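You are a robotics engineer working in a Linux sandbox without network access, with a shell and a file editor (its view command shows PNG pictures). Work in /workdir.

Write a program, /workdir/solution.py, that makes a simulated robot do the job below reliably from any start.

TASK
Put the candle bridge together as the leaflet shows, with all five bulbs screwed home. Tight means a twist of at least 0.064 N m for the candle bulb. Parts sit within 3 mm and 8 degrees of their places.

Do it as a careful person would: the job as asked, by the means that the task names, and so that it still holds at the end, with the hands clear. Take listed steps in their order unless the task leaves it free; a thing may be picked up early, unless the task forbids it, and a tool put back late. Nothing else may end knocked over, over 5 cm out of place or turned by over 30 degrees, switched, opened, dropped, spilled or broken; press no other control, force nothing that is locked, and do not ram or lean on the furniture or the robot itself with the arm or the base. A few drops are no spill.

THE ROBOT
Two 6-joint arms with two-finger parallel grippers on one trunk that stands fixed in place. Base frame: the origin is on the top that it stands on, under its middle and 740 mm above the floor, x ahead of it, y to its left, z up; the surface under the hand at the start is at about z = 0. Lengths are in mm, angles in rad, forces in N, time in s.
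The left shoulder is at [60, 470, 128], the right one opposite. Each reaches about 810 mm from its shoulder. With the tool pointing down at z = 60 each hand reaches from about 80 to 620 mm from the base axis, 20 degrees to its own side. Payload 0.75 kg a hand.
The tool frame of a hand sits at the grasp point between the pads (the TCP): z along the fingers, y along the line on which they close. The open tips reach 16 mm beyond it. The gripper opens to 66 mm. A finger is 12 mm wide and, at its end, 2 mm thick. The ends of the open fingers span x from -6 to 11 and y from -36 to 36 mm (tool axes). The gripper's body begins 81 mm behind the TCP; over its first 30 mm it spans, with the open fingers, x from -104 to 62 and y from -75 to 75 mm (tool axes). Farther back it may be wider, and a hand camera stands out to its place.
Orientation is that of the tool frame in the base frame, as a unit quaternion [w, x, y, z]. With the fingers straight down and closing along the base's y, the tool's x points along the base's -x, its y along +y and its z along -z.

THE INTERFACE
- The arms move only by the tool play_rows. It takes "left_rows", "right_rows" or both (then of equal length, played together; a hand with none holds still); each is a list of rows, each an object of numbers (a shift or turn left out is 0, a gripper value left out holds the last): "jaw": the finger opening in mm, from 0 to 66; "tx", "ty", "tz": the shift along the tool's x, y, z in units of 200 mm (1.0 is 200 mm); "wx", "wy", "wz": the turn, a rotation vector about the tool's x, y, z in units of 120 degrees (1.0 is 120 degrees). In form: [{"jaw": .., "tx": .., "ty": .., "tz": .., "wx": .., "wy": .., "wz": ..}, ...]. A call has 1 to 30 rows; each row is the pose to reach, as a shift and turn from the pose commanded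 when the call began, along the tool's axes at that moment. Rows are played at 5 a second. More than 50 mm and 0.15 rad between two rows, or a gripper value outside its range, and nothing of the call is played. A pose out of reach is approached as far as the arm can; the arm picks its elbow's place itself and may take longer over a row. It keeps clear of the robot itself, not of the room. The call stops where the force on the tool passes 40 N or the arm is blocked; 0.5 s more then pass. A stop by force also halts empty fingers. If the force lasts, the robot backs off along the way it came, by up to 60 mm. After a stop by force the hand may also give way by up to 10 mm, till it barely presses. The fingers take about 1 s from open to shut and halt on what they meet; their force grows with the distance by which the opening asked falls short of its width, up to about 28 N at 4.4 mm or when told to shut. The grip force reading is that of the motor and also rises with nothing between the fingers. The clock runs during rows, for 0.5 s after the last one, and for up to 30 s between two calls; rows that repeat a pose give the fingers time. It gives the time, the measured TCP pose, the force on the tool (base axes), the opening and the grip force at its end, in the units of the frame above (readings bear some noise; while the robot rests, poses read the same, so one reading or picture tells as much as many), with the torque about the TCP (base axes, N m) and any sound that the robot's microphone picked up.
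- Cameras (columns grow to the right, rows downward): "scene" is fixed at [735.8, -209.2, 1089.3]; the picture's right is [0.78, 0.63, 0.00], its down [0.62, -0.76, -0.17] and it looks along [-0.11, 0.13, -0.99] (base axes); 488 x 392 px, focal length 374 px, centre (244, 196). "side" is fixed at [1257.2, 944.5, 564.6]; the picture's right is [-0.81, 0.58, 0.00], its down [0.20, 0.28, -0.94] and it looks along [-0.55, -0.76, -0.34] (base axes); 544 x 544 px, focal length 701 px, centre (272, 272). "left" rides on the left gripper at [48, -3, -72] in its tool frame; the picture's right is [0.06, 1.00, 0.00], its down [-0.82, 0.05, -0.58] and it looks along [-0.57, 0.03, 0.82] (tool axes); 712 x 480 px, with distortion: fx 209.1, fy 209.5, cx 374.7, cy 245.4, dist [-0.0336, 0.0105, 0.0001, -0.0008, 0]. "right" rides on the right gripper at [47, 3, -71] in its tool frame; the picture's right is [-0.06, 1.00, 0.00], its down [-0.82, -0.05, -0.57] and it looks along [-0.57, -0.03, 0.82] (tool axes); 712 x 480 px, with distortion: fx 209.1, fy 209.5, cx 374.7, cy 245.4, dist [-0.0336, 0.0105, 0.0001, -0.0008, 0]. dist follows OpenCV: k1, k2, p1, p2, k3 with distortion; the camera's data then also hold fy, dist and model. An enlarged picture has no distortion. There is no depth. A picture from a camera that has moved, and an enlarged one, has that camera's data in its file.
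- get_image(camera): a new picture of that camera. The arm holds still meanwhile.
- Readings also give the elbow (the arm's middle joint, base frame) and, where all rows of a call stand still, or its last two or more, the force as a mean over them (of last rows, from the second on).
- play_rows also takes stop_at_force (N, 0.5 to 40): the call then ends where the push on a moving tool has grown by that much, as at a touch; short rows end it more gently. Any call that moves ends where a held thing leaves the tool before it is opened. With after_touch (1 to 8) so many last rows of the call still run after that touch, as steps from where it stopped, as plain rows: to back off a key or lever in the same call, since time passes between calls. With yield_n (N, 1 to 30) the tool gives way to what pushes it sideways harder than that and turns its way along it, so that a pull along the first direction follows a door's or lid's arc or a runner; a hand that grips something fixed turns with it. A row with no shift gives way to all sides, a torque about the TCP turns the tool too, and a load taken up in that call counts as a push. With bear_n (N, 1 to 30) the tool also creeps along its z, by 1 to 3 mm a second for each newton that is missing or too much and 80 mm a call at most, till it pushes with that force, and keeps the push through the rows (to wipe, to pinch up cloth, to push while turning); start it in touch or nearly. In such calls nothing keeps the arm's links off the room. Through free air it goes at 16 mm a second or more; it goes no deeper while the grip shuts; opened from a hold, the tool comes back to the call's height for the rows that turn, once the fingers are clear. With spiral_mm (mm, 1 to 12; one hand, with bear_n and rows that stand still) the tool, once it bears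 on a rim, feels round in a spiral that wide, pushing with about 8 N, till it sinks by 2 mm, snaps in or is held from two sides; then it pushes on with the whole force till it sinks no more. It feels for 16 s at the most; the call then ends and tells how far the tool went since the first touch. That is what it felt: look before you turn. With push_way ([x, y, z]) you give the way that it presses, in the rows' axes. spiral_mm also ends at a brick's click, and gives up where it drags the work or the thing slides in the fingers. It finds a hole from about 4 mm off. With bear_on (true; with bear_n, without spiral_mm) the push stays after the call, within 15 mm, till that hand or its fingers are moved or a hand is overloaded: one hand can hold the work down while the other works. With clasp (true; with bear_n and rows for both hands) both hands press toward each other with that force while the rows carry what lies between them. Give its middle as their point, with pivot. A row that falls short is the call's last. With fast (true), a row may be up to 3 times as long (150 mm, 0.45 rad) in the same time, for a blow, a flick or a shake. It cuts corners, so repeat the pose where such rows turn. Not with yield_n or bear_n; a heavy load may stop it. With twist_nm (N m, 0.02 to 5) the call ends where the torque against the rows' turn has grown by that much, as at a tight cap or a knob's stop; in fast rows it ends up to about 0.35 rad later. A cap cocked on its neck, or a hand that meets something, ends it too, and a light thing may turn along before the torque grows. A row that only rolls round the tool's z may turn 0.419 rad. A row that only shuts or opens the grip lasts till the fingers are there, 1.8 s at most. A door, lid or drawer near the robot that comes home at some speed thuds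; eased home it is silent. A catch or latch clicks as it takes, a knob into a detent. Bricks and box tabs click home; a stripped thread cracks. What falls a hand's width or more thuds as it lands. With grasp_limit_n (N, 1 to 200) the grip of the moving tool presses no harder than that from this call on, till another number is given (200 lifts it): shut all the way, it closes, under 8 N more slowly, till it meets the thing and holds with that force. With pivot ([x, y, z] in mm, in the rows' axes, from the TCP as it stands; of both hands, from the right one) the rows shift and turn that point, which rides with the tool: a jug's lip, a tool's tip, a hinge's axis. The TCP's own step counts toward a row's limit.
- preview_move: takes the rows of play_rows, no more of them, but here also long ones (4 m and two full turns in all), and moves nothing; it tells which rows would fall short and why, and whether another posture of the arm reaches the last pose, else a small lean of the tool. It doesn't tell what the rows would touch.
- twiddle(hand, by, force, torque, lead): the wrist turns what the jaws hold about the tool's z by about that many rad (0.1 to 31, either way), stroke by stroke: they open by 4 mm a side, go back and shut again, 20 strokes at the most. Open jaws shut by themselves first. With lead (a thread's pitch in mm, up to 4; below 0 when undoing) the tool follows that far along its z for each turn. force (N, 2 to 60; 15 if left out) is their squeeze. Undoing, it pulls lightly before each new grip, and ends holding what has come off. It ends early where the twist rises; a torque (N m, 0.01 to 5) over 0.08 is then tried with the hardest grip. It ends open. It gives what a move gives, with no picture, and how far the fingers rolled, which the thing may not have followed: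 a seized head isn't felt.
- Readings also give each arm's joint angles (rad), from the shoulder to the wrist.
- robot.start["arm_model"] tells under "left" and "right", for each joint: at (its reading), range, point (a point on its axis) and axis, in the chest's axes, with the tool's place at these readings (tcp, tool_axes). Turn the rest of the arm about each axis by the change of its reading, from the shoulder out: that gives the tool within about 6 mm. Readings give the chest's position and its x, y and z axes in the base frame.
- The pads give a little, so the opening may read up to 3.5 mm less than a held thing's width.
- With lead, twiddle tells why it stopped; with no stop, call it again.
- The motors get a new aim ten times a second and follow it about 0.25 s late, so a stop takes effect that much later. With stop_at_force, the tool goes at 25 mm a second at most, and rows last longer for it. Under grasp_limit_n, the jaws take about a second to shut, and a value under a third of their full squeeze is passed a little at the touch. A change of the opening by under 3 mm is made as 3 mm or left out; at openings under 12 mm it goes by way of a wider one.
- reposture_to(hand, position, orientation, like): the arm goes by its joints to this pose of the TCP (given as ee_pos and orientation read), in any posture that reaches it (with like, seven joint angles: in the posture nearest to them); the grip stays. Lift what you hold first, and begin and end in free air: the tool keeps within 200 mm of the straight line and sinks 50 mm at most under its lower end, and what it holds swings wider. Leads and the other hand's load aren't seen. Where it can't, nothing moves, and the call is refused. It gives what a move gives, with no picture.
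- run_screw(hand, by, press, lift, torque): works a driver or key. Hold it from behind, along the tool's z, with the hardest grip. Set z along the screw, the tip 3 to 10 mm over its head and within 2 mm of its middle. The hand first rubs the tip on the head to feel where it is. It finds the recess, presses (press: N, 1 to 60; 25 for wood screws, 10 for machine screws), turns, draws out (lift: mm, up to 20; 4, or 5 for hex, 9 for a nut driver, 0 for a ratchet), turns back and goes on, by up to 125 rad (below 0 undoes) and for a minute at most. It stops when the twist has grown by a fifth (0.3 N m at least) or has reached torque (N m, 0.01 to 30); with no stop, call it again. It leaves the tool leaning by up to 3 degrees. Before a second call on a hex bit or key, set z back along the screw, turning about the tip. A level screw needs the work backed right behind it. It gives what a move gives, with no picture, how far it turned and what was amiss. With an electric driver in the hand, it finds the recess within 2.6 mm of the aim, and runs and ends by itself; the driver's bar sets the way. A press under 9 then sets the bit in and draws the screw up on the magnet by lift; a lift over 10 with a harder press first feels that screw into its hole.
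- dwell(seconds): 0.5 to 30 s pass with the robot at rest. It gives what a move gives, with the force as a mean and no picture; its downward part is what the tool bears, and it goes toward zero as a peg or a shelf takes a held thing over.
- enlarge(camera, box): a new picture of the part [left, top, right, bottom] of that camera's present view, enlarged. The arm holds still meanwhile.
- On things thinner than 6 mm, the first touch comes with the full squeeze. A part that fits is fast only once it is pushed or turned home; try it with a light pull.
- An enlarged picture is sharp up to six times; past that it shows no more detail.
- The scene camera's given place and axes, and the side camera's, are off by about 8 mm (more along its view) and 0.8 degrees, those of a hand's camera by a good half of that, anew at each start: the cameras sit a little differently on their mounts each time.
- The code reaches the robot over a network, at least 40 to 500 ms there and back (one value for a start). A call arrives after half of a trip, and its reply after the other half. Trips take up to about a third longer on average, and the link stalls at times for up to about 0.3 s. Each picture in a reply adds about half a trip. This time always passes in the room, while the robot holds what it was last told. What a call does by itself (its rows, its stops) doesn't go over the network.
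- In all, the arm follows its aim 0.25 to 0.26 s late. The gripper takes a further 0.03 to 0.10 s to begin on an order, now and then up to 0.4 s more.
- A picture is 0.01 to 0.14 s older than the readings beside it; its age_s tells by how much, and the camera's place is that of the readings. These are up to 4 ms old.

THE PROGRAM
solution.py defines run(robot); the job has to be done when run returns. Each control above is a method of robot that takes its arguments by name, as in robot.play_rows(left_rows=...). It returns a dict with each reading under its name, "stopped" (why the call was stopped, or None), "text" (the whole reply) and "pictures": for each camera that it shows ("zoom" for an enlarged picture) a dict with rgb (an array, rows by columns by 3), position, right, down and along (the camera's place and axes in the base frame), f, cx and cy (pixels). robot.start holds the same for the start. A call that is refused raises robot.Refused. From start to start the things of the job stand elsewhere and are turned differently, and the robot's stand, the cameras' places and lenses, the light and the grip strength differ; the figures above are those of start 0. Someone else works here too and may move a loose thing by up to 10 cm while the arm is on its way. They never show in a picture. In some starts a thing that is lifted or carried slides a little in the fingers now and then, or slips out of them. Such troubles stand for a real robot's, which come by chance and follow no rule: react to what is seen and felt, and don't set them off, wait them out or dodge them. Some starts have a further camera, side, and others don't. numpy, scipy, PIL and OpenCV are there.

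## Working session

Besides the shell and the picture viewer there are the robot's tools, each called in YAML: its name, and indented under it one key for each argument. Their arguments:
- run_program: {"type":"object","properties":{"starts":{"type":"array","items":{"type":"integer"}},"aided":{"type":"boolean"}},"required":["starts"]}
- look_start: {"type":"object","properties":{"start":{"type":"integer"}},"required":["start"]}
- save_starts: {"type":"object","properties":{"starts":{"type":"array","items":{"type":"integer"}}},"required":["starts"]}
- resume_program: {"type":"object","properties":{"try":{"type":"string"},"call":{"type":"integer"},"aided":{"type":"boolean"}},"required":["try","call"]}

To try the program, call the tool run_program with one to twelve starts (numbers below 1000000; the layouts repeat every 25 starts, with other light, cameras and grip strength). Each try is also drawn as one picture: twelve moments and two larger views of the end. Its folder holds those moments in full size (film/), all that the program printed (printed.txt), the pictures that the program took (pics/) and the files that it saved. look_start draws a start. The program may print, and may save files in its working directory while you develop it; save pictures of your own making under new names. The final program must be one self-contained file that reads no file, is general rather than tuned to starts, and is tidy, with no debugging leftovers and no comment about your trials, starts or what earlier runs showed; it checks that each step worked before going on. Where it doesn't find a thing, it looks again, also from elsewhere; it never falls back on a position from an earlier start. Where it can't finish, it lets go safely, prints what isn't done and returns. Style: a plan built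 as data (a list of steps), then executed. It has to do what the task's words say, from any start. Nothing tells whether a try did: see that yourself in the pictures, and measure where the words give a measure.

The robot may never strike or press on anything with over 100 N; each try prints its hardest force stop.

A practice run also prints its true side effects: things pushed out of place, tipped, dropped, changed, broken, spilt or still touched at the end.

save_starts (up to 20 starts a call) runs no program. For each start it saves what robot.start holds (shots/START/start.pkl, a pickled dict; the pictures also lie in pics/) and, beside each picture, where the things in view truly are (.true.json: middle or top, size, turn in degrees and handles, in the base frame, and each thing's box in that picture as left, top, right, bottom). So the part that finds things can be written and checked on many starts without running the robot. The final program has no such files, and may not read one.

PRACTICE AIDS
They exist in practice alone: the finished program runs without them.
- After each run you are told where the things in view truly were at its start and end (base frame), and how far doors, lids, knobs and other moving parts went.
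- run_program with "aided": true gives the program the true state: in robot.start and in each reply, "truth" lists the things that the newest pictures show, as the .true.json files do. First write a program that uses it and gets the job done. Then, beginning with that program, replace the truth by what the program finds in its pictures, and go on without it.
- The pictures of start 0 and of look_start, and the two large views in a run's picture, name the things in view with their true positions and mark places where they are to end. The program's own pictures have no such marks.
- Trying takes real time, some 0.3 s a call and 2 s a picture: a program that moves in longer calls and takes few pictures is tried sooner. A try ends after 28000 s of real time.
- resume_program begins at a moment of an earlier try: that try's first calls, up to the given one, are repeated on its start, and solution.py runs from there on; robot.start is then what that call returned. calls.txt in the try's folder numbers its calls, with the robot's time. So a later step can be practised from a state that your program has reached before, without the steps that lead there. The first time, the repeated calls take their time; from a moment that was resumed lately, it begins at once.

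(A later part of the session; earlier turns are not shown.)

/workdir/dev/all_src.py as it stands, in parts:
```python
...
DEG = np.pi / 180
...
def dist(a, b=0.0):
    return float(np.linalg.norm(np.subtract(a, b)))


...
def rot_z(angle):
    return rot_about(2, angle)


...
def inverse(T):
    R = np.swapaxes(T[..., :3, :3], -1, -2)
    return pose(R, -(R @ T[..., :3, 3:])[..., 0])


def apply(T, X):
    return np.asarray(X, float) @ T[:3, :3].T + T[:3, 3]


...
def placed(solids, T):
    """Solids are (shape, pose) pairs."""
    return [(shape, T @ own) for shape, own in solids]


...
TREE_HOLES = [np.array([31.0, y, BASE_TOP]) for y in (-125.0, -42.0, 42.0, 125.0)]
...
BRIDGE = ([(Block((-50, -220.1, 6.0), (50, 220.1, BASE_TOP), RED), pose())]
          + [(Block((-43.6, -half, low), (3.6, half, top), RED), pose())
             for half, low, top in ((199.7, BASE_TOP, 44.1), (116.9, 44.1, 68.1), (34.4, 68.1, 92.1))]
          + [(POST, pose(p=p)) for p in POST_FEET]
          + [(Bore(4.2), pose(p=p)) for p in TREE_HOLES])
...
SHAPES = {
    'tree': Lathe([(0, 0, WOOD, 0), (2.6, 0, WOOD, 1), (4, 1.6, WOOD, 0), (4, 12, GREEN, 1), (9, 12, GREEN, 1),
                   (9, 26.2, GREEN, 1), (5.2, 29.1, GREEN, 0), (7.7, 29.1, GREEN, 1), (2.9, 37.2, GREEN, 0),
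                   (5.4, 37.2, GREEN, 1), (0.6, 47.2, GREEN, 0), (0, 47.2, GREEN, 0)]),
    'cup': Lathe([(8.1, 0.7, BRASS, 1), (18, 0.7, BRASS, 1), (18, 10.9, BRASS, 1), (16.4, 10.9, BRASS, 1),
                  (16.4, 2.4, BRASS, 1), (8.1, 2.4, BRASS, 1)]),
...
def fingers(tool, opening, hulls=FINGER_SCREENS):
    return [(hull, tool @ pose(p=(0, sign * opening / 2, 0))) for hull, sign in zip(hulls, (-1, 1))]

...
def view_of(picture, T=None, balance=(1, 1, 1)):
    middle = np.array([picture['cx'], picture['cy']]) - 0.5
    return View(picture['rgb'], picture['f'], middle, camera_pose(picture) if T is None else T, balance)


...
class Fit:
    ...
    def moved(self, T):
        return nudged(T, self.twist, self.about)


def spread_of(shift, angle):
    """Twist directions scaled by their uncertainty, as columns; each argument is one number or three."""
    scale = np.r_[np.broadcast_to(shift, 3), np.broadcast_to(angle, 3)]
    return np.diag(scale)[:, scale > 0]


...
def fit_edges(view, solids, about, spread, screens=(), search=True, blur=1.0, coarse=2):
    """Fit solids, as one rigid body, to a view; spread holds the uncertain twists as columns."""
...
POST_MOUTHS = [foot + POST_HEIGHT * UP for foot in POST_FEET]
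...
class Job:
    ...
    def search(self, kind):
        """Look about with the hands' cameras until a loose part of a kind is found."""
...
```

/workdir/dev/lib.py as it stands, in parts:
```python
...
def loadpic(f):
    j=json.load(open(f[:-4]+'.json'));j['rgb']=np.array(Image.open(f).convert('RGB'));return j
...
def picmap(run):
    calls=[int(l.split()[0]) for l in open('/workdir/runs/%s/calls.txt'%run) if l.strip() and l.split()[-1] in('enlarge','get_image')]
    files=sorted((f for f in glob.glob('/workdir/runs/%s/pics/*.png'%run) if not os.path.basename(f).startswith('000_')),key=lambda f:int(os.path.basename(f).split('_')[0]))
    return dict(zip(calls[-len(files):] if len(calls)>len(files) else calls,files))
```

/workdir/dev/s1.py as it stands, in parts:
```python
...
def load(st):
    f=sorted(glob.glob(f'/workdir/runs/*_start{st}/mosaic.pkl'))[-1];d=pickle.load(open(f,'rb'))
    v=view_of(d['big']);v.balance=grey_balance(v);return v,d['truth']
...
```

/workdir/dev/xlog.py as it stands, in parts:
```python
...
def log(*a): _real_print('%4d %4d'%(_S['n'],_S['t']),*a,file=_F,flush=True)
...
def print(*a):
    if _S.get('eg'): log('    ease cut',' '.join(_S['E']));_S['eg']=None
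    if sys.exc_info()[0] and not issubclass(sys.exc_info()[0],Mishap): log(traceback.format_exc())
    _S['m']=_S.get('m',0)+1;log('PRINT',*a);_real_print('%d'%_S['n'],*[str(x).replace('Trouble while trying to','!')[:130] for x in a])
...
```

```bash
cd /workdir; W=230 dev/L 031_start9 120 275 | grep -v "before open" | tail -75
```

```text
 120 193 bridge n1173 f0.74 l0.45 [-0.6 0.8 -0.6] [ 0.3 -0.3 -0.2]
 120 193 check_seats tree n102 f0.76 l0.56 [-0.5 -0.4 0.5] 0.9
 120 193 seats [('tree', True, 0)]
 120 193 TAKE left tree [463.5 225.4 16.6] tilt69 h24/65 jaw32 > bridge[31 42] 3.4 cpu14
 123 205 update [('tree', [461, 223, 9], 90, 0.42)]
 123 205 pinpoint tree n70 f0.74 l0.66 [ 0.1 0.8 -1.4] 16.9 [461.9 224.6 7.6] tilt73
 125 207 pinpoint tree n161 f0.81 l0.75 [ 0.2 -1. -0.9] 7.4 [462. 224.4 11. ] tilt65
 131 213 ease 14.4/0.9/1/0 10.5/0.5/1/1 6.3/0.6/1/1 -0.1/0.5/1/0 -0.1/0.5/0/2 miss [-0.5 -0.1 -0.1] F [-2.0, 0.5, -0.1]
 132 215 grip 0 16.5 Tq [0.11, 0.06, -0.03] F [-0.4, 0.2, 2.1]
 134 217 check_grip tree n180 f0.67 l0.62 [-1.3 0.4 -0.9] 1.6
 134 217 INSERT tree bridge[31 42] h25/65 jaw32 q [-0.5 1. 0.9 -1.1 1.4 1.8]
 136 222 check_grip tree n139 f0.62 l0.44 [-0.2 -0.1 -0.3] 2.2
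 136 222 bridge n985 f0.80 l0.57 [-0.5 1.4 0.3] [ 0.2 0. -0.2]
 138 225 check_grip tree n151 f0.55 l0.45 [ 0. -0.3 -0.2] 2.0
 138 225 bridge n1068 f0.77 l0.69 [-0.2 -0.5 -0.3] [ 0. -0.6 0. ]
 150 237 ease 7.6/1.6/1/9 5.7/1.7/3/10 5.8/2.0/1/1 4.6/0.6/0/7 4.8/0.5/2/1 4.1/0.5/2/4 4.2/0.7/3/7 4.2/0.9/4/1 4.1/1.1/4/4 4.3/1.1/6/9 4.2/0.9/0/7 miss [ 0.6 -0.7 4.2] F [-6.5, 4.0, 0.6]
 151 237 check_grip tree n131 f0.51 l0.41 [ 0. 0.1 -0.2] 1.7
 151 237 check_grip tree n133 f0.52 l0.43 [-0. 0.1 -0.2] 2.0
 155 241 check_grip tree n150 f0.57 l0.46 [-0. -0.4 0.1] 0.2
 155 241 bridge n1053 f0.78 l0.54 [-0.8 -0.8 -0.3] [ 0.1 -0.6 -0.1]
 166 253 ease 14.0/0.6/0/2 11.7/1.1/1/4 8.9/0.3/1/4 7.6/0.5/2/5 5.2/0.6/1/6 4.1/0.2/3/10 4.1/0.3/2/6 4.1/0.9/4/1 4.2/1.3/6/7 4.6/1.2/0/4 miss [ 1.1 -0.4 4.6] F [-3.5, 2.2, 0.0]
 167 253 check_grip tree n143 f0.54 l0.45 [0.1 0.1 0. ] 0.2
 167 253 check_grip tree n143 f0.54 l0.45 [ 0. -0.1 -0. ] 0.2
 171 256 check_grip tree n151 f0.57 l0.46 [-0.1 -0.3 0. ] 0.2
 171 256 bridge n1066 f0.77 l0.70 [-0.3 -0.9 -0.2] [ 0. -0.6 0. ]
 182 268 ease 12.6/1.0/1/0 11.0/0.3/1/0 7.1/1.0/1/7 4.4/1.1/1/7 4.8/0.6/1/1 4.0/0.6/3/6 4.0/0.7/3/1 4.0/0.8/3/2 3.9/1.0/5/1 3.9/0.8/0/3 miss [ 0.6 -0.4 3.9] F [2.0, -2.4, 0.4]
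 183 268 check_grip tree n135 f0.51 l0.45 [ 0.1 0.2 -0.1] 1.2
 183 268 check_grip tree n148 f0.52 l0.44 [-0.1 -0.1 -0.1] 0.5
 187 271 check_grip tree n134 f0.56 l0.47 [-0.1 -0.3 0.1] 0.8
 187 271 bridge n1064 f0.77 l0.66 [-0.2 -0.5 -0. ] [ 0. -0.4 0. ]
 198 283 ease 12.6/1.3/1/5 11.3/2.5/0/4 11.1/2.2/0/3 6.9/0.9/0/11 5.7/1.1/1/10 5.1/0.8/1/0 4.6/0.7/1/2 3.6/0.6/3/3 3.1/0.6/5/9 4.7/1.1/1/9 miss [ 0.7 -0.8 4.7] F [-8.7, 4.4, 1.7]
 199 283 check_grip tree n149 f0.53 l0.44 [0.1 0.4 0.1] 1.1
 199 283 check_grip tree n135 f0.51 l0.40 [0.1 0.3 0.2] 1.2
 203 286 check_grip tree n136 f0.56 l0.45 [ 0. -0.3 0.1] 0.4
 203 286 bridge n1071 f0.77 l0.70 [-0.5 -0.7 -0. ] [ 0. -0.5 0. ]
 214 298 ease 11.0/1.0/1/9 10.4/0.8/0/0 7.5/0.7/1/7 5.0/0.4/1/9 4.1/0.4/1/7 4.1/0.7/2/3 4.1/0.9/3/5 4.1/1.1/4/5 4.2/1.2/5/9 4.2/1.0/0/7 miss [ 0.3 -1. 4.2] F [-6.3, 3.8, -0.4]
 215 298 check_grip tree n143 f0.53 l0.42 [-0.2 -0.6 -0.1] 1.3
 215 298 check_grip tree n144 f0.53 l0.42 [-0.2 -0.6 -0.1] 1.3
 219 301 check_grip tree n135 f0.55 l0.48 [0.2 0.3 0.2] 1.4
 219 301 bridge n1053 f0.78 l0.50 [-0.2 -0.2 0. ] [ 0. -0.5 0. ]
 233 316 ease 14.1/1.0/1/3 13.9/1.1/1/0 11.6/1.2/0/2 7.8/2.3/1/8 5.5/0.6/1/4 5.4/0.2/1/6 3.3/0.2/1/7 3.1/0.3/3/6 2.8/0.7/3/4 2.5/1.2/4/4 2.4/1.3/4/5 2.4/1.5/7/3 2.4/1.3/1/8 miss [ 1.2 -0.5 2.4] F [-7.6, 3.7, 1.4]
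 234 316 check_grip tree n143 f0.54 l0.46 [0.2 0.3 0.4] 1.3
 234 316 check_grip tree n143 f0.55 l0.49 [0.2 0.2 0.5] 1.3
 237 319 PRINT Trouble while trying to put a tree in place 3: the tree does not go in
 238 320 grip 0 16.5 Tq [0.07, 0.06, -0.03] F [-1.6, 1.2, 2.9]
 238 320 INSERT tree bridge[31 42] h25/67 jaw32 q [-0.5 1.1 0.8 -1.1 1.5 1.8]
 240 323 check_grip tree n139 f0.68 l0.51 [-0. 0.1 -0. ] 0.6
 240 323 bridge n994 f0.81 l0.63 [-0.2 -0.1 0.4] [ 0.2 0. -0.1]
 242 325 check_grip tree n149 f0.59 l0.46 [ 0. -0. -0.1] 0.5
 242 325 bridge n1080 f0.76 l0.63 [-0.5 -0.4 -0.1] [ 0.1 -0.6 -0. ]
 253 336 ease 12.6/0.6/0/12 11.3/0.6/0/3 10.8/0.7/1/7 9.3/1.0/1/1 6.1/0.5/0/3 5.9/0.8/1/1 4.4/0.2/2/0 1.3/0.8/2/5 -0.0/0.9/2/3 -1.0/1.6/1/7 miss [-0.7 1.4 -1. ] F [-7.2, 3.0, 1.0]
 254 336 check_grip tree n139 f0.55 l0.45 [-0.1 -0. -0. ] 0.5
 260 342 ease 6.9/1.0/2/0 6.5/1.1/3/2 6.2/0.9/5/3 2.8/0.7/5/5 0.4/0.4/7/10 0.3/0.4/4/5 miss [0.2 0.3 0.3] F [-5.1, 2.8, 4.3]
 260 342 let go, foot off rest [-0.2 -0.7 -0.8] F [-5.1, 2.8, 4.3]
 261 343 grip 32 32.5 Tq [0.01, 0.05, -0.04] F [-5.1, 2.5, 2.5]
 263 345 bridge n1293 f0.76 l0.71 [-0. -0.3 0.6] [ 0.3 -0.3 -0.1]
 263 345 check_seats tree n94 f0.79 l0.67 [-0.1 -1.1 -0.9] 0.7
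 263 345 seats [('tree', True, 0)]
 263 345 TAKE left tree [599.5 281.4 31.6] tilt0 h24/24 jaw32 > bridge[-20 82] 5.3 cpu19
 265 351 update [('tree', [598, 281, 31], 0, 0.7), ('tree', [597, 223, 23], 0, 0.51)]
 265 351 pinpoint tree n62 f0.80 l0.74 [ 0.9 0.2 -0.2] 1.4 [599.6 281.6 31.4] tilt1
 267 353 pinpoint tree n126 f0.77 l0.71 [-0.2 0. -0.1] 0.7 [599.4 281.6 31.3] tilt0
 274 360 ease 17.4/1.4/2/1 11.8/1.0/1/1 6.5/0.4/3/1 2.3/0.4/2/1 -0.3/0.3/1/1 -0.8/1.5/0/1 miss [-1.5 0.1 -0.8] F [-1.2, 1.3, 0.7]
 275 362 grip 0 16.5 Tq [0.08, 0.1, 0.0] F [0.0, -0.9, 0.7]
```

```bash
cd /workdir/dev; cat show.py; python3 show.py 031_start9 138 151 234 242 254 s=1 c=3 2>&1 | tail
```

```text
"""show.py run n1 n2 ... [cols] : overlays of logged fits"""
from lib import *
run=sys.argv[1];ns=[int(x) for x in sys.argv[2:] if x.isdigit()];opts=[x for x in sys.argv[2:] if not x.isdigit()]
V=pickle.load(open('../runs/%s/views.pkl'%run,'rb'));ims=[]
scale=float(next((o[2:] for o in opts if o.startswith('s=')),1));cols=int(next((o[2:] for o in opts if o.startswith('c=')),2))
P=picmap(run)
for n in ns:
    p=loadpic(P[n])
    recs=[v for v in V if v['n']==n];groups=[];view=view_of(p,recs[0]['T'] if recs else None);screens=[]
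    for v in recs:
        if v['tag']=='bridge': groups=[g for g in groups if g[1]!=(0,255,255)]+[(placed(BRIDGE,v['pose']),(0,255,255))];screens=fingers(v['tool'],v['opening'])
        elif v['tag']=='update': groups+=[([(SHAPES[k],T)],(0,0,255)) for k,T in v['parts']]
        else: groups.append(([(SHAPES[v['kind']],v['pose'])],(255,0,255)))
    ims.append(draw(view,[] if 'raw' in opts else groups,scale,screens,'%d %s'%(n,' '.join(sorted({v['tag'] for v in recs}))),7))
sheet(ims,cols)
```

View /workdir/m.png

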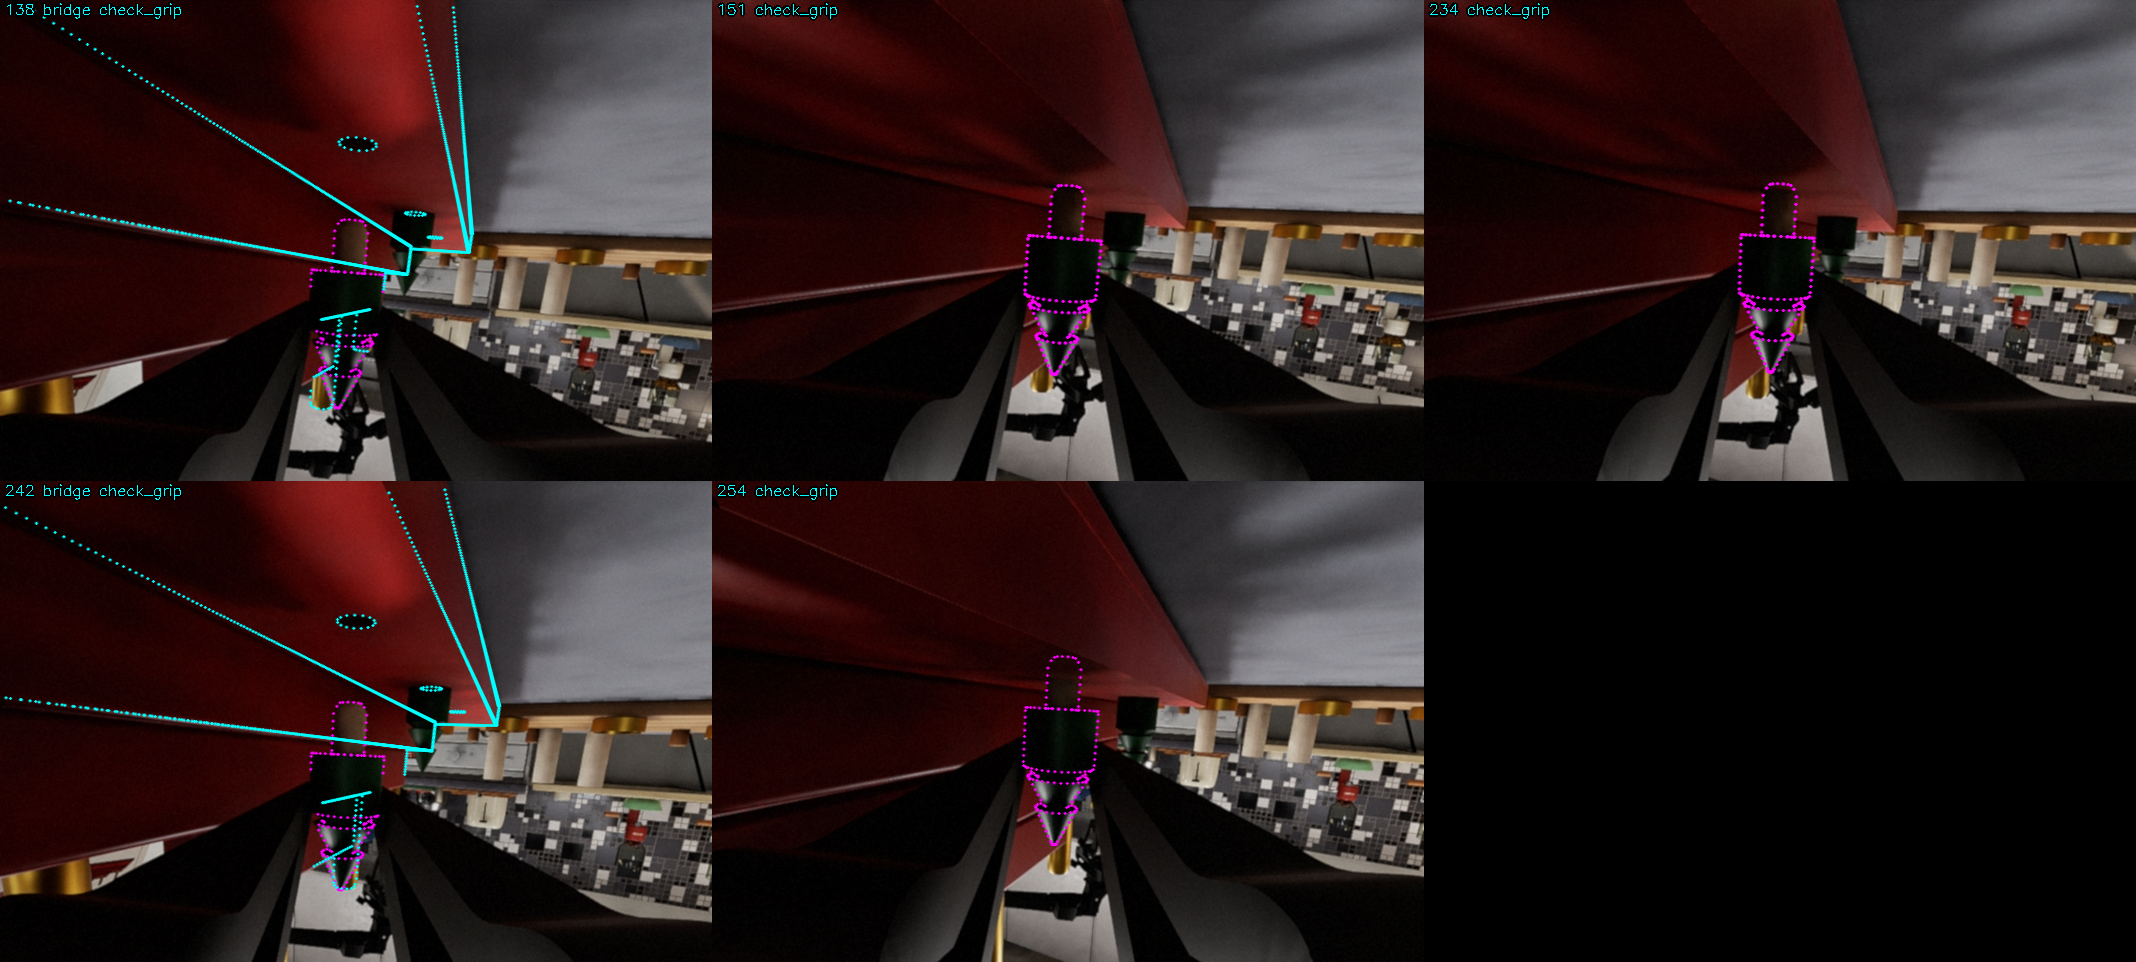

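```bash
cd /workdir; grep -l spiral dev/*.py runs/*/solution.py | head; ls dev; W=260 dev/L 031_start2 0 330 | grep -E "ease|INSERT|PRINT|let go" | head -40
```

```text
L
a.txt
a1.py
a2.py
a3.py
a4.py
a5.py
a6.py
a7.py
a8.py
a9.py
all_src.py
b.txt
base0.py
br0.pkl
br6.pkl
br8.pkl
build.py
crop.py
dimfit.py
ed.py
fit0.py
fix.pkl
lib.py
p1.py
p2.py
p3.py
p4.py
parts.pkl
plot.py
q1.py
q2.py
q3.py
q4.py
q5.py
r1.py
r2.py
r3.py
r4.py
r5.py
s1.py
s2.py
s3.py
s4.py
s5.py
s6.py
s7.py
s8.py
s9.py
show.py
side0.npy
t1.py
t2.py
v1.py
v2.py
v3.py
v4.py
v5.py
v6.py
vlog.py
worlds.pkl
x1.py
x10.py
x11.py
x12.py
x13.py
x14.py
x15.py
x2.py
x3.py
x4.py
x5.py
x6.py
x7.py
x8.py
x9.py
xb.py
xbase.py
xlog.py
y1.py
y2.py
y3.py
y4.py
y5.py
y6.py
 59 143 ease 17.6/0.6/3/1 12.5/0.4/2/2 7.3/0.4/1/1 0.5/1.5/1/1 0.2/3.1/0/0 miss [-2.3 -2.1 0.2] F [-0.2, -0.3, 0.0]
 62 147 INSERT tree bridge[-20 82] h20/34 jaw32 q [-0.9 0.5 1.2 -0. 0.8 0. ]
 75 168 ease 10.7/0.4/1/1 8.0/0.6/1/0 6.6/0.8/3/1 5.2/1.0/2/2 0.7/1.3/2/2 0.6/1.1/2/2 0.2/1.1/2/2 -0.4/0.7/0/3 miss [-0.2 0.7 -0.4] F [-2.5, 2.3, -0.1]
 81 175 ease 5.8/0.4/2/3 3.1/0.3/2/3 1.3/0.2/2/0 -0.4/0.1/2/3 -0.7/0.3/0/4 miss [-0.3 0.1 -0.7] F [-2.2, 3.9, 0.6]
 81 175 let go, foot off rest [-0.5 0.1 -1.5] F [-2.2, 3.9, 0.6]
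 95 206 ease 16.5/1.1/1/1 10.7/0.6/1/1 5.1/0.6/1/0 0.5/0.3/3/1 0.1/1.4/0/3 miss [-1.4 0.3 0.1] F [-2.7, -1.9, 0.2]
 98 210 INSERT tree bridge[ 31 -42] h20/46 jaw32 q [ 0.4 1. 0.9 0.8 1.6 -1.9]
 112 234 ease 9.9/0.4/0/2 9.7/0.7/2/3 8.9/0.7/2/0 5.2/0.6/1/6 3.7/0.9/2/7 3.4/1.3/8/8 3.4/1.6/7/4 3.3/1.7/8/5 4.8/2.0/0/10 miss [-0.2 2. 4.8] F [-9.2, -5.3, 0.3]
 130 259 ease 13.6/0.9/1/3 11.5/1.0/0/8 8.9/0.7/0/5 8.3/0.4/1/1 8.1/0.5/1/4 7.0/0.9/1/4 5.9/1.8/1/2 3.9/0.7/0/2 3.9/0.7/3/1 3.9/0.6/4/1 3.8/0.5/5/0 4.0/0.6/1/0 miss [ 0.3 -0.4 4. ] F [0.6, 0.2, 1.3]
 145 279 ease 12.8/0.9/3/1 9.1/0.6/1/7 7.4/0.6/1/4 5.6/0.6/0/5 4.1/1.2/3/2 4.1/1.2/3/2 3.9/1.3/6/4 3.9/1.3/5/4 4.1/1.0/0/7 miss [ 0.9 -0.4 4.1] F [-6.7, -2.7, 0.4]
 162 303 ease 13.5/0.7/0/2 11.1/0.6/0/8 10.6/0.5/1/4 8.4/1.6/1/3 5.4/0.1/1/3 5.2/0.2/2/2 4.0/0.8/2/0 4.0/0.8/4/6 4.0/0.7/3/7 4.0/0.9/6/2 4.4/0.3/0/8 miss [-0. -0.2 4.4] F [-8.5, -2.5, 0.5]
 177 323 ease 12.3/0.5/1/1 9.8/1.6/2/4 6.6/1.0/0/0 6.3/1.2/1/2 4.0/1.3/3/7 3.9/1.3/2/10 3.8/1.2/7/8 3.8/1.3/6/4 4.1/1.5/0/1 miss [-1.3 0.7 4.1] F [-0.7, -1.1, 0.0]
 193 344 ease 13.7/1.0/1/4 11.2/1.5/1/10 10.8/0.5/0/3 9.1/1.1/0/2 5.9/0.7/0/2 4.1/0.3/2/2 4.1/0.2/2/2 4.1/0.3/4/1 4.0/0.5/5/4 4.7/0.2/0/9 miss [-0.2 -0.2 4.7] F [-8.7, -3.3, 0.7]
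 197 350 PRINT Trouble while trying to put a tree in place 2: the tree does not go in
 198 351 INSERT tree bridge[ 31 -42] h20/49 jaw32 q [ 0.4 0.9 0.9 0.8 1.5 -1.9]
 210 369 ease 7.2/0.7/0/2 6.2/0.2/1/3 5.2/0.6/3/0 4.3/0.9/4/3 4.2/1.0/6/3 4.1/1.1/7/1 4.3/1.5/1/4 miss [1. 1.1 4.3] F [4.7, 0.7, 1.3]
 226 391 ease 12.1/1.5/1/1 8.1/1.6/2/2 6.1/2.1/1/6 4.9/1.2/1/3 4.2/0.3/3/0 4.1/0.0/4/3 4.1/0.6/5/4 3.3/1.0/6/2 -0.6/1.9/2/3 -1.3/2.0/0/6 miss [-1.2 1.6 -1.3] F [-6.8, -1.5, -0.8]
 230 396 ease 5.5/2.2/3/6 0.3/2.4/2/7 1.5/2.4/0/12 miss [-1.4 1.9 1.5] F [-11.4, -4.0, 0.2]
 230 396 let go, foot off rest [-1.5 1.9 1.9] F [-11.4, -4.0, 0.2]
 246 428 ease 15.5/1.1/2/1 10.6/0.3/1/0 6.2/0.4/3/0 0.8/0.3/2/0 -0.1/0.8/2/1 -0.7/1.6/0/1 miss [-1.4 0.8 -0.7] F [1.5, 0.0, -0.2]
 249 432 INSERT tree bridge[-20 82] h24/-44 jaw32 q [-0.7 0.6 1.2 -0.7 1. -1.9]
 261 452 ease 13.2/0.6/2/1 9.6/0.9/2/1 6.8/0.9/1/4 4.0/0.5/1/2 2.5/0.9/2/0 -0.7/0.9/0/0 -0.8/1.3/0/0 miss [ 1.3 0.2 -0.8] F [0.7, -0.5, 0.5]
 269 463 ease 6.6/1.4/1/3 3.7/1.2/2/2 2.8/0.5/2/2 0.9/0.6/2/3 1.0/0.6/3/4 1.0/1.2/5/2 1.1/1.1/0/1 miss [1.1 0.2 1.1] F [0.9, -1.5, 0.7]
 269 463 let go, foot off rest [ 0.8 -0.9 -0. ] F [0.9, -1.5, 0.7]
 284 494 ease 16.8/0.8/3/1 10.6/0.2/1/0 6.3/0.2/2/0 2.1/0.4/2/1 -1.1/0.5/1/0 -1.6/0.9/0/0 miss [-0.2 -0.8 -1.6] F [-0.4, -0.8, 0.4]
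 287 498 INSERT tree bridge[-20 82] h22/55 jaw32 q [ 1.1 0.4 1.5 -1. 0.7 1.4]
 301 520 ease 11.7/0.7/1/1 9.9/1.8/1/1 8.0/0.8/2/0 7.1/0.6/2/0 3.6/0.6/1/1 2.9/0.9/2/1 0.8/1.3/2/1 -0.9/0.8/2/0 -1.5/1.1/0/1 miss [-1.1 0.3 -1.5] F [-0.8, -1.4, -0.8]
 306 526 ease 4.5/0.6/2/1 1.5/0.8/2/0 0.3/0.8/4/1 0.4/0.9/1/0 miss [0.7 0.6 0.4] F [-0.6, 0.5, 1.2]
 306 526 let go, foot off rest [ 0.9 -0.1 -0.5] F [-0.6, 0.5, 1.2]
 320 546 ease 19.0/0.4/2/0 14.4/0.7/1/1 9.1/0.5/2/0 4.1/0.6/2/0 -0.2/0.3/3/0 -0.8/0.5/0/0 miss [-0.4 -0.3 -0.8] F [-0.2, -0.7, 0.5]
 323 550 INSERT tree bridge[31 42] h23/56 jaw32 q [ 0.5 1. 0.8 1. 1.4 -1.7]
```

```bash
cd /workdir; cat > dev/ins.py <<'E'
import re,sys,glob
rows=[]
for f in sorted(glob.glob('/workdir/runs/%s_start*/log.txt'%sys.argv[1])):
    cur=None
    for l in open(f):
        if 'INSERT' in l:
            p=l.split();cur=dict(run=f.split('/')[3],n=p[0],kind=p[3],g=re.search(r'h\d+/-?\d+\S*',l).group(0),q=l.split(' q ')[1].strip(),e=[]);rows.append(cur)
        elif cur and ' ease ' in l and 'miss' in l:
            s=[x.split('/') for x in l.split('ease')[1].split('miss')[0].split()];cur['e'].append((float(s[-1][0]),max(int(x[2]) for x in s),float(s[0][0])))
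        elif cur and 'let go' in l: cur['off']=l.split('rest')[1].split(' F')[0];cur=None
        elif cur and ('PRINT' in l or 'TAKE' in l): cur['off']='FAIL';cur=None
from collections import Counter
for k in('tree','cup','sleeve','bulb'):
    R=[r for r in rows if r['kind']==k];base=1 if k=='bulb' else 2
    print(k,len(R),Counter(len(r['e'])-base for r in R))
    for r in R:
        if len(r['e'])>base or r.get('off')=='FAIL': print('   ',r['run'][4:],r['n'],r['g'],' '.join('%.1f(%d)'%e[:2] for e in r['e']),r.get('off'))
E
python3 dev/ins.py 031
```

```text
tree 68 Counter({0: 52, 1: 9, 2: 4, 4: 2, 5: 1})
    start0 99 h19/56 5.8(5) -2.9(3) -0.2(3)  [-1.5  0.4  1. ]
    start0 232 h18/36 2.7(8) -1.4(3) -2.3(3)  [-0.6 -0.7  0. ]
    start11 213 h18/25 3.3(11) 4.1(10) -0.1(3) -0.4(2)  [-1.5  1.1  2. ]
    start2 98 h20/46 4.8(8) 4.0(5) 4.1(6) 4.4(6) 4.1(7) 4.7(5) FAIL
    start2 198 h20/49 4.3(7) -1.3(6) 1.5(3)  [-1.5  1.9  1.9]
    start5 138 h18/45 4.1(6) -2.6(3) 0.1(1)  [-2.2  2.2  2.6]
    start5 189 h23/55 5.0(5) -0.0(2) 0.0(1)  [-1.5 -0.5  2.8]
    start5 274 h18/46 4.9(6) -1.4(3) -1.4(2)  [-1.3 -0.1  1. ]
    start6 98 h19/46 4.4(8) 4.6(6) -1.3(5) 0.7(3)  [-0.9  1.5  1.9]
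    start7 98 h18/46 3.9(7) 4.4(7) -0.2(3) -0.6(2)  [-0.3  2.5  1.6]
    start7 280 h24/55 4.7(7) 0.1(3) -2.1(2)  [-0.4  2.   1.6]
    start8 101 h18/56 4.7(6) -2.5(3) -2.1(4)  [-1.3  0.5 -0.1]
    start8 158 h24/55 4.0(7) -2.0(3) 0.2(0)  [-1.3 -1.3  3.7]
    start8 243 h19/46 4.3(7) 4.3(6) 3.0(6) 8.2(9) 5.0(5) -0.4(2) -0.1(3)  [-1.1  0.4  1.3]
    start9 134 h25/65 4.2(6) 4.6(6) 3.9(5) 4.7(5) 4.2(5) 2.4(7) FAIL
    start9 354 h25/36 4.1(9) 2.8(6) -0.5(2) -0.2(2)  [-0.4 -0.1 -0.9]
cup 50 Counter({0: 50})
sleeve 51 Counter({0: 49, -2: 1, 3: 1})
    start4 580 h29/44  FAIL
    start8 829 h47/45 6.2(6) 7.4(6) 6.9(6) -1.5(3) -1.6(5)  [-2.2  0.8  7.8]
bulb 64 Counter({0: 55, -1: 5, 1: 3, 3: 1})
    start11 876 h15/55 4.2(5) 4.4(7) 4.3(5) 0.9(7)  [ 0.2 -0.1 -0.4]
    start6 1075 h22/44 4.6(5) 1.4(9)  [-0.8  1.2  0.1]
    start7 1070 h24/55 6.3(6) 2.0(5)  [-0.9  1.8  0.5]
    start9 889 h23/37  FAIL
    start9 984 h23/66 4.0(5) 0.3(5)  [-0.1  0.6  0. ]
```

```bash
cd /workdir/dev; cat lib.py | head -60; cat > b1.py <<'E'
from lib import *
import re,glob
kind=sys.argv[2];out=[]
for d in sorted(glob.glob('../runs/%s_start*'%sys.argv[1])):
    run=d.split('/')[-1];V=pickle.load(open(d+'/views.pkl','rb'));P=picmap(run);cur=None
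    for l in open(d+'/log.txt'):
        if 'INSERT' in l: cur=l
        if 'let go' in l and cur and cur.split()[3]==kind:
            n=int(l.split()[0]);g=[v for v in V if v['tag']=='check_grip' and v['n']<=n][-1];b=[v for v in V if v['tag']=='bridge' and v['n']<=n][-1]
            m=[int(x) for x in re.search(r'bridge\[\s*(-?\d+)\s+(-?\d+)',cur).groups()]
            mouth=min(TREE_HOLES+POST_MOUTHS,key=lambda p:dist(p[:2],m))
            view=view_of(loadpic(P[g['n']]),g['T'],g['balance']);B=b['pose'];tool=g['T']@inverse(b['T'])@b['tool']
            sc=fingers(tool,b['opening'])+[(SHAPES[kind],g['pose'])]
            for s in (True,False):
                f=fit_edges(view,placed(BRIDGE,B),apply(B,mouth),spread_of((1.5,1.5,1),(.004,.004,.006)),sc,s);B=f.moved(B)
            M=apply(B,mouth);T=g['pose'];foot=T[:3,3]+T[:3,2]*(M[2]-T[2,3])/T[2,2]
            R=rot_z(np.arctan2(*(M-view.eye)[1::-1]));e=R.T@(foot-M);e0=R.T@(foot-apply(b['pose'],mouth))
            gn=re.search(r'h\d+/(-?\d+)',cur);out.append((m[0],int(gn.group(1)),e[0],e[1],e0[0],e0[1],M[2]-T[2,3],f.found,*(R.T@T[:3,2])[:2]/DEG,run[9:],n))
            cur=None
for o in sorted(out): print('%3d lean %3d  e %5.1f %5.1f  e0 %5.1f %5.1f depth %4.1f f%.2f tilt %5.1f %5.1f %s %d'%o)
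E
python3 b1.py 031 tree
```

```text
import glob,os,pickle,json,sys,time
os.environ['OPENBLAS_NUM_THREADS']='1'
exec(compile(''.join(open(f).read() for f in sorted(glob.glob('/workdir/src/*.py'))),'/workdir/dev/all_src.py','exec'))
open('/workdir/dev/all_src.py','w').write(''.join(open(f).read() for f in sorted(glob.glob('/workdir/src/*.py'))))
np.set_printoptions(precision=2,suppress=True,linewidth=170)
from PIL import Image
def loadpic(f):
    j=json.load(open(f[:-4]+'.json'));j['rgb']=np.array(Image.open(f).convert('RGB'));return j
def draw(view,groups,scale=1,screens=(),text='',spacing=5):
    im=cv2.resize(np.clip(view.rgb,0,255).astype(np.uint8),None,fx=scale,fy=scale,interpolation=cv2.INTER_CUBIC if scale>=1 else cv2.INTER_AREA)
    for solids,col in groups:
        o=Outline(view,solids,screens,spacing/scale)
        for u in o.uv: cv2.circle(im,tuple(np.round(((u+.5)*scale-.5)*16).astype(int)),14,col,-1,cv2.LINE_AA,4)
    cv2.putText(im,text,(4,14),0,.5,(0,0,0),3);cv2.putText(im,text,(4,14),0,.5,(0,255,255),1)
    return im
def sheet(ims,cols,out='/workdir/m.png'):
    H=max(i.shape[0] for i in ims);W=max(i.shape[1] for i in ims);m=np.zeros((H*((len(ims)+cols-1)//cols),W*cols,3),np.uint8)
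    for k,i in enumerate(ims): m[k//cols*H:k//cols*H+i.shape[0],k%cols*W:k%cols*W+i.shape[1]]=i
    Image.fromarray(m).save(out)
def readpose(r,h):
    q=r[h+'_orientation'];return pose(Rotation.from_quat([q[1],q[2],q[3],q[0]]).as_matrix(),r[h+'_ee_pos'])

def picmap(run):
    calls=[int(l.split()[0]) for l in open('/workdir/runs/%s/calls.txt'%run) if l.strip() and l.split()[-1] in('enlarge','get_image')]
    files=sorted((f for f in glob.glob('/workdir/runs/%s/pics/*.png'%run) if not os.path.basename(f).startswith('000_')),key=lambda f:int(os.path.basename(f).split('_')[0]))
    return dict(zip(calls[-len(files):] if len(calls)>len(files) else calls,files))
-20 lean -90  e   0.2   1.2  e0   0.4   1.8 depth  7.3 f0.76 tilt   0.3   0.3 0 213
-20 lean -44  e   1.1   1.1  e0   0.7   1.3 depth  4.7 f0.72 tilt  -0.1   0.2 2 269
-20 lean  11  e  -0.1  -0.6  e0  -0.7  -0.6 depth  5.4 f0.82 tilt   0.4  -0.6 10 194
-20 lean  12  e  -0.5   0.5  e0  -0.9   0.5 depth  5.2 f0.82 tilt  -0.6   0.1 0 80
-20 lean  12  e   0.4   1.1  e0   0.0   1.2 depth  4.5 f0.78 tilt   0.3   0.2 11 79
-20 lean  12  e   0.9   1.2  e0   0.3   1.4 depth  4.8 f0.82 tilt  -0.0  -0.6 11 195
-20 lean  24  e  -0.3  -0.5  e0  -0.3  -0.6 depth  4.1 f0.80 tilt  -1.5   0.5 9 294
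-20 lean  24  e   0.4  -1.0  e0  -0.0  -0.7 depth  6.1 f0.82 tilt  -0.4  -0.1 5 255
-20 lean  24  e   0.6  -1.0  e0   0.4  -0.9 depth  5.2 f0.80 tilt   0.0   0.1 4 191
-20 lean  24  e   1.0   0.4  e0   1.1   0.7 depth  5.2 f0.82 tilt   0.0   0.1 5 84
-20 lean  24  e   1.4  -0.3  e0   1.5  -0.2 depth  5.2 f0.81 tilt  -1.3  -0.5 9 78
-20 lean  25  e   0.5  -0.9  e0   0.5  -0.9 depth  6.7 f0.81 tilt  -1.1   0.2 4 81
-20 lean  25  e   0.6  -1.1  e0   0.3  -1.3 depth  4.6 f0.82 tilt  -0.2   0.7 10 82
-20 lean  34  e   0.4   0.9  e0   0.2   0.7 depth  5.7 f0.82 tilt  -0.3   0.0 2 81
-20 lean  35  e  -0.1   0.4  e0  -0.2   0.3 depth  8.1 f0.80 tilt  -1.2  -0.0 7 190
-20 lean  35  e   1.3   1.3  e0   0.9   1.1 depth  5.5 f0.81 tilt  -0.2  -0.7 2 385
-20 lean  35  e   1.8   0.7  e0   2.1   0.7 depth  5.7 f0.78 tilt  -1.0  -0.1 8 225
-20 lean  36  e  -0.7   0.7  e0  -0.6   0.5 depth  6.9 f0.80 tilt  -0.1   0.4 6 80
-20 lean  36  e   0.6   0.3  e0   0.5   0.7 depth  5.7 f0.80 tilt  -1.1   0.3 8 82
-20 lean  36  e   0.7   1.2  e0   0.8   0.9 depth  5.6 f0.80 tilt  -1.0  -0.2 7 80
-20 lean  36  e   1.6   0.6  e0   1.5   0.5 depth  4.8 f0.79 tilt  -1.0   0.6 7 360
-20 lean  36  e   1.6  -0.6  e0   1.5  -0.3 depth  4.7 f0.79 tilt  -0.8   0.1 6 229
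-20 lean  45  e   0.0  -1.3  e0   0.3  -1.5 depth  6.5 f0.81 tilt   4.1  -0.6 5 120
-20 lean  55  e   0.2   0.3  e0   0.2   0.5 depth  7.0 f0.81 tilt   0.2  -0.7 2 306
-20 lean  56  e  -0.8   0.5  e0  -0.5   0.3 depth  6.2 f0.78 tilt   0.4  -0.0 7 226
-20 lean  56  e  -0.5   1.0  e0   0.0   0.8 depth  6.3 f0.81 tilt   0.0   0.4 7 263
 31 lean   0  e   0.7  -0.5  e0   0.7  -0.5 depth  5.6 f0.84 tilt   0.6  -0.8 10 270
 31 lean   0  e   0.9  -0.1  e0   0.6  -0.3 depth  5.7 f0.66 tilt   0.2  -0.0 8 367
 31 lean  12  e   0.7   0.5  e0   0.2   0.5 depth  6.1 f0.78 tilt  -0.1  -0.1 6 304
 31 lean  24  e   0.0   0.5  e0  -0.3   0.4 depth  6.4 f0.77 tilt  -0.7   0.1 2 424
 31 lean  25  e   0.0   1.5  e0  -0.2   0.1 depth  6.0 f0.76 tilt  -0.3   0.1 11 117
 31 lean  25  e   1.2  -0.6  e0   0.8  -0.7 depth  4.7 f0.77 tilt  -0.9  -0.1 0 317
 31 lean  25  e   1.3  -0.1  e0   0.8  -0.1 depth  5.5 f0.78 tilt  -0.4   0.7 11 261
 31 lean  25  e   1.7   0.2  e0   1.4   0.6 depth  4.2 f0.77 tilt  -1.0  -0.0 4 120
 31 lean  25  e   1.8   0.9  e0   0.6   0.9 depth  7.5 f0.77 tilt  -0.4   0.1 7 397
 31 lean  25  e   1.9  -0.1  e0   1.6  -0.0 depth  4.5 f0.74 tilt  -1.3   0.5 4 228
 31 lean  35  e   0.4   0.0  e0   0.5  -0.1 depth  6.0 f0.75 tilt   1.5   0.0 6 267
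 31 lean  35  e   0.9  -0.1  e0   0.9   0.2 depth  6.5 f0.75 tilt  -0.3  -0.1 2 460
 31 lean  35  e   1.3  -0.6  e0   1.3  -0.7 depth  4.6 f0.75 tilt  -1.6   0.3 4 264
 31 lean  35  e   2.7   0.2  e0   1.6   0.5 depth  6.3 f0.79 tilt  -0.1   0.8 10 230
 31 lean  36  e   1.4  -0.6  e0   1.4  -0.7 depth  6.3 f0.75 tilt  -0.5   0.6 0 268
 31 lean  36  e   2.0   0.2  e0   2.0   0.1 depth  4.8 f0.77 tilt  -0.4   0.1 10 117
 31 lean  36  e   2.3   0.1  e0   1.9   0.5 depth  5.8 f0.74 tilt  -0.7   0.3 9 404
 31 lean  45  e   1.8  -0.7  e0   0.3  -0.8 depth  6.4 f0.72 tilt  -1.7  -0.4 0 175
 31 lean  45  e   4.1  -0.4  e0   2.4  -0.2 depth  7.8 f0.68 tilt  -2.1  -0.3 5 170
 31 lean  46  e   1.4  -0.6  e0   1.0  -0.4 depth  6.1 f0.71 tilt   1.4   0.8 8 329
 31 lean  46  e   1.5  -0.0  e0   0.3  -0.3 depth  6.8 f0.68 tilt   0.2   0.4 9 336
 31 lean  46  e   2.4   0.6  e0   1.9   0.3 depth  7.0 f0.75 tilt   0.4   0.3 7 439
 31 lean  46  e   2.6  -0.0  e0   1.5  -0.2 depth  8.5 f0.74 tilt   3.3   0.8 5 308
 31 lean  46  e   2.8  -0.3  e0   1.3  -0.3 depth  6.9 f0.65 tilt  -0.9   0.3 6 146
 31 lean  46  e   3.2   0.4  e0   1.4   0.3 depth  6.3 f0.72 tilt   0.2   0.2 7 148
 31 lean  49  e   1.1  -0.4  e0   1.7   0.2 depth  6.2 f0.75 tilt   0.5   0.3 2 230
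 31 lean  55  e   1.7  -0.1  e0   2.3   0.2 depth  7.0 f0.79 tilt   0.0  -0.4 8 189
 31 lean  55  e   1.7   0.5  e0   1.4   0.7 depth  4.4 f0.77 tilt  -0.2   0.2 9 117
 31 lean  55  e   1.8   0.2  e0   1.5   0.1 depth  5.1 f0.77 tilt  -1.0   0.2 5 219
 31 lean  55  e   2.0   1.1  e0   2.1   0.8 depth  6.0 f0.65 tilt  -0.4   0.1 7 314
 31 lean  55  e   2.1  -0.7  e0   1.3  -0.8 depth  5.0 f0.80 tilt  -0.6  -0.2 10 158
 31 lean  55  e   3.1   0.1  e0   2.5   0.1 depth  7.0 f0.80 tilt  -1.0   0.2 11 160
 31 lean  56  e   0.4   2.0  e0   2.2   0.9 depth  6.6 f0.73 tilt   0.2   0.6 2 349
 31 lean  56  e   0.6   0.1  e0   1.3   0.0 depth  7.6 f0.71 tilt   0.4  -0.6 8 140
 31 lean  56  e   1.6  -0.4  e0   1.8  -0.1 depth  5.5 f0.81 tilt  -1.4   0.3 6 191
 31 lean  56  e   2.2  -0.2  e0   2.1  -0.3 depth  7.4 f0.71 tilt   0.1  -0.5 0 139
 31 lean  56  e   2.5  -0.6  e0   2.2  -0.6 depth  4.1 f0.78 tilt  -2.1   0.8 4 158
 31 lean  56  e   2.7  -0.5  e0   1.2  -0.6 depth  5.5 f0.82 tilt  -0.5   0.2 5 352
 31 lean  65  e   1.9   1.6  e0   1.3   1.2 depth  5.2 f0.58 tilt  -0.5  -0.1 11 300
 31 lean  67  e   1.3  -2.0  e0   0.8  -0.6 depth  5.5 f0.67 tilt  -0.3  -0.4 9 260
```

```bash
cd /workdir/dev; for k in cup sleeve bulb; do python3 b1.py 031 $k > b_$k.txt; echo $k; awk '{l=int(($3+5)/10)*10; if($3<0)l=-1; n[l]++; a[l]+=$5; aa[l]+=$5*$5; b[l]+=$6; c[l]+=$8; d[l]+=$9} END{for(l in n) printf "lean %d n %d e %.1f (sd %.1f) %.1f e0 %.1f %.1f\n",l,n[l],a[l]/n[l],sqrt(aa[l]/n[l]-(a[l]/n[l])^2),b[l]/n[l],c[l]/n[l],d[l]/n[l]}' b_$k.txt | sort -k2 -n; done
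```

```text
cup
lean 0 n 10 e -0.4 (sd 0.3) -0.0 e0 -0.4 -0.2
lean 10 n 12 e -0.1 (sd 0.5) 0.0 e0 -0.2 0.1
lean 20 n 9 e -0.2 (sd 0.4) -0.1 e0 -0.2 -0.2
lean 30 n 2 e -0.3 (sd 0.2) -0.1 e0 -0.5 -0.3
lean 40 n 9 e 0.2 (sd 0.5) 0.1 e0 0.1 0.0
lean 50 n 8 e 0.2 (sd 0.7) 0.0 e0 0.2 0.0
sleeve
lean -1 n 5 e 0.2 (sd 0.3) 0.0 e0 0.3 0.3
lean 0 n 8 e 0.0 (sd 0.3) -0.3 e0 0.0 -0.2
lean 10 n 4 e 0.2 (sd 0.6) 0.2 e0 0.2 0.2
lean 20 n 5 e 0.0 (sd 0.3) -0.3 e0 0.2 -0.3
lean 40 n 8 e -0.2 (sd 0.4) -0.2 e0 0.1 -0.2
lean 50 n 12 e -0.3 (sd 0.8) -0.2 e0 0.1 -0.2
lean 60 n 7 e -0.4 (sd 1.0) -0.1 e0 -0.3 0.0
lean 70 n 1 e -0.2 (sd 0.0) -0.6 e0 0.3 -0.7
bulb
lean -1 n 3 e -0.7 (sd 0.8) 0.1 e0 -0.3 -0.3
lean 0 n 4 e 0.1 (sd 0.3) -0.2 e0 -0.5 0.1
lean 10 n 4 e -0.4 (sd 0.2) 0.0 e0 -0.5 0.0
lean 20 n 11 e -0.8 (sd 0.3) -0.0 e0 -0.6 -0.1
lean 30 n 7 e -0.5 (sd 0.4) -0.0 e0 -0.4 -0.2
lean 40 n 10 e -0.5 (sd 0.6) 0.0 e0 -0.3 0.2
lean 50 n 5 e -0.5 (sd 1.0) 0.3 e0 -0.1 0.5
lean 60 n 7 e -0.0 (sd 0.7) -0.1 e0 0.1 -0.1
lean 70 n 6 e -85.2 (sd 188.4) -3282.6 e0 -84.6 -3283.1
lean 80 n 1 e -1.1 (sd 0.0) -0.5 e0 -0.8 0.0
lean 90 n 1 e 3.6 (sd 0.0) 0.8 e0 2.5 -0.1
```

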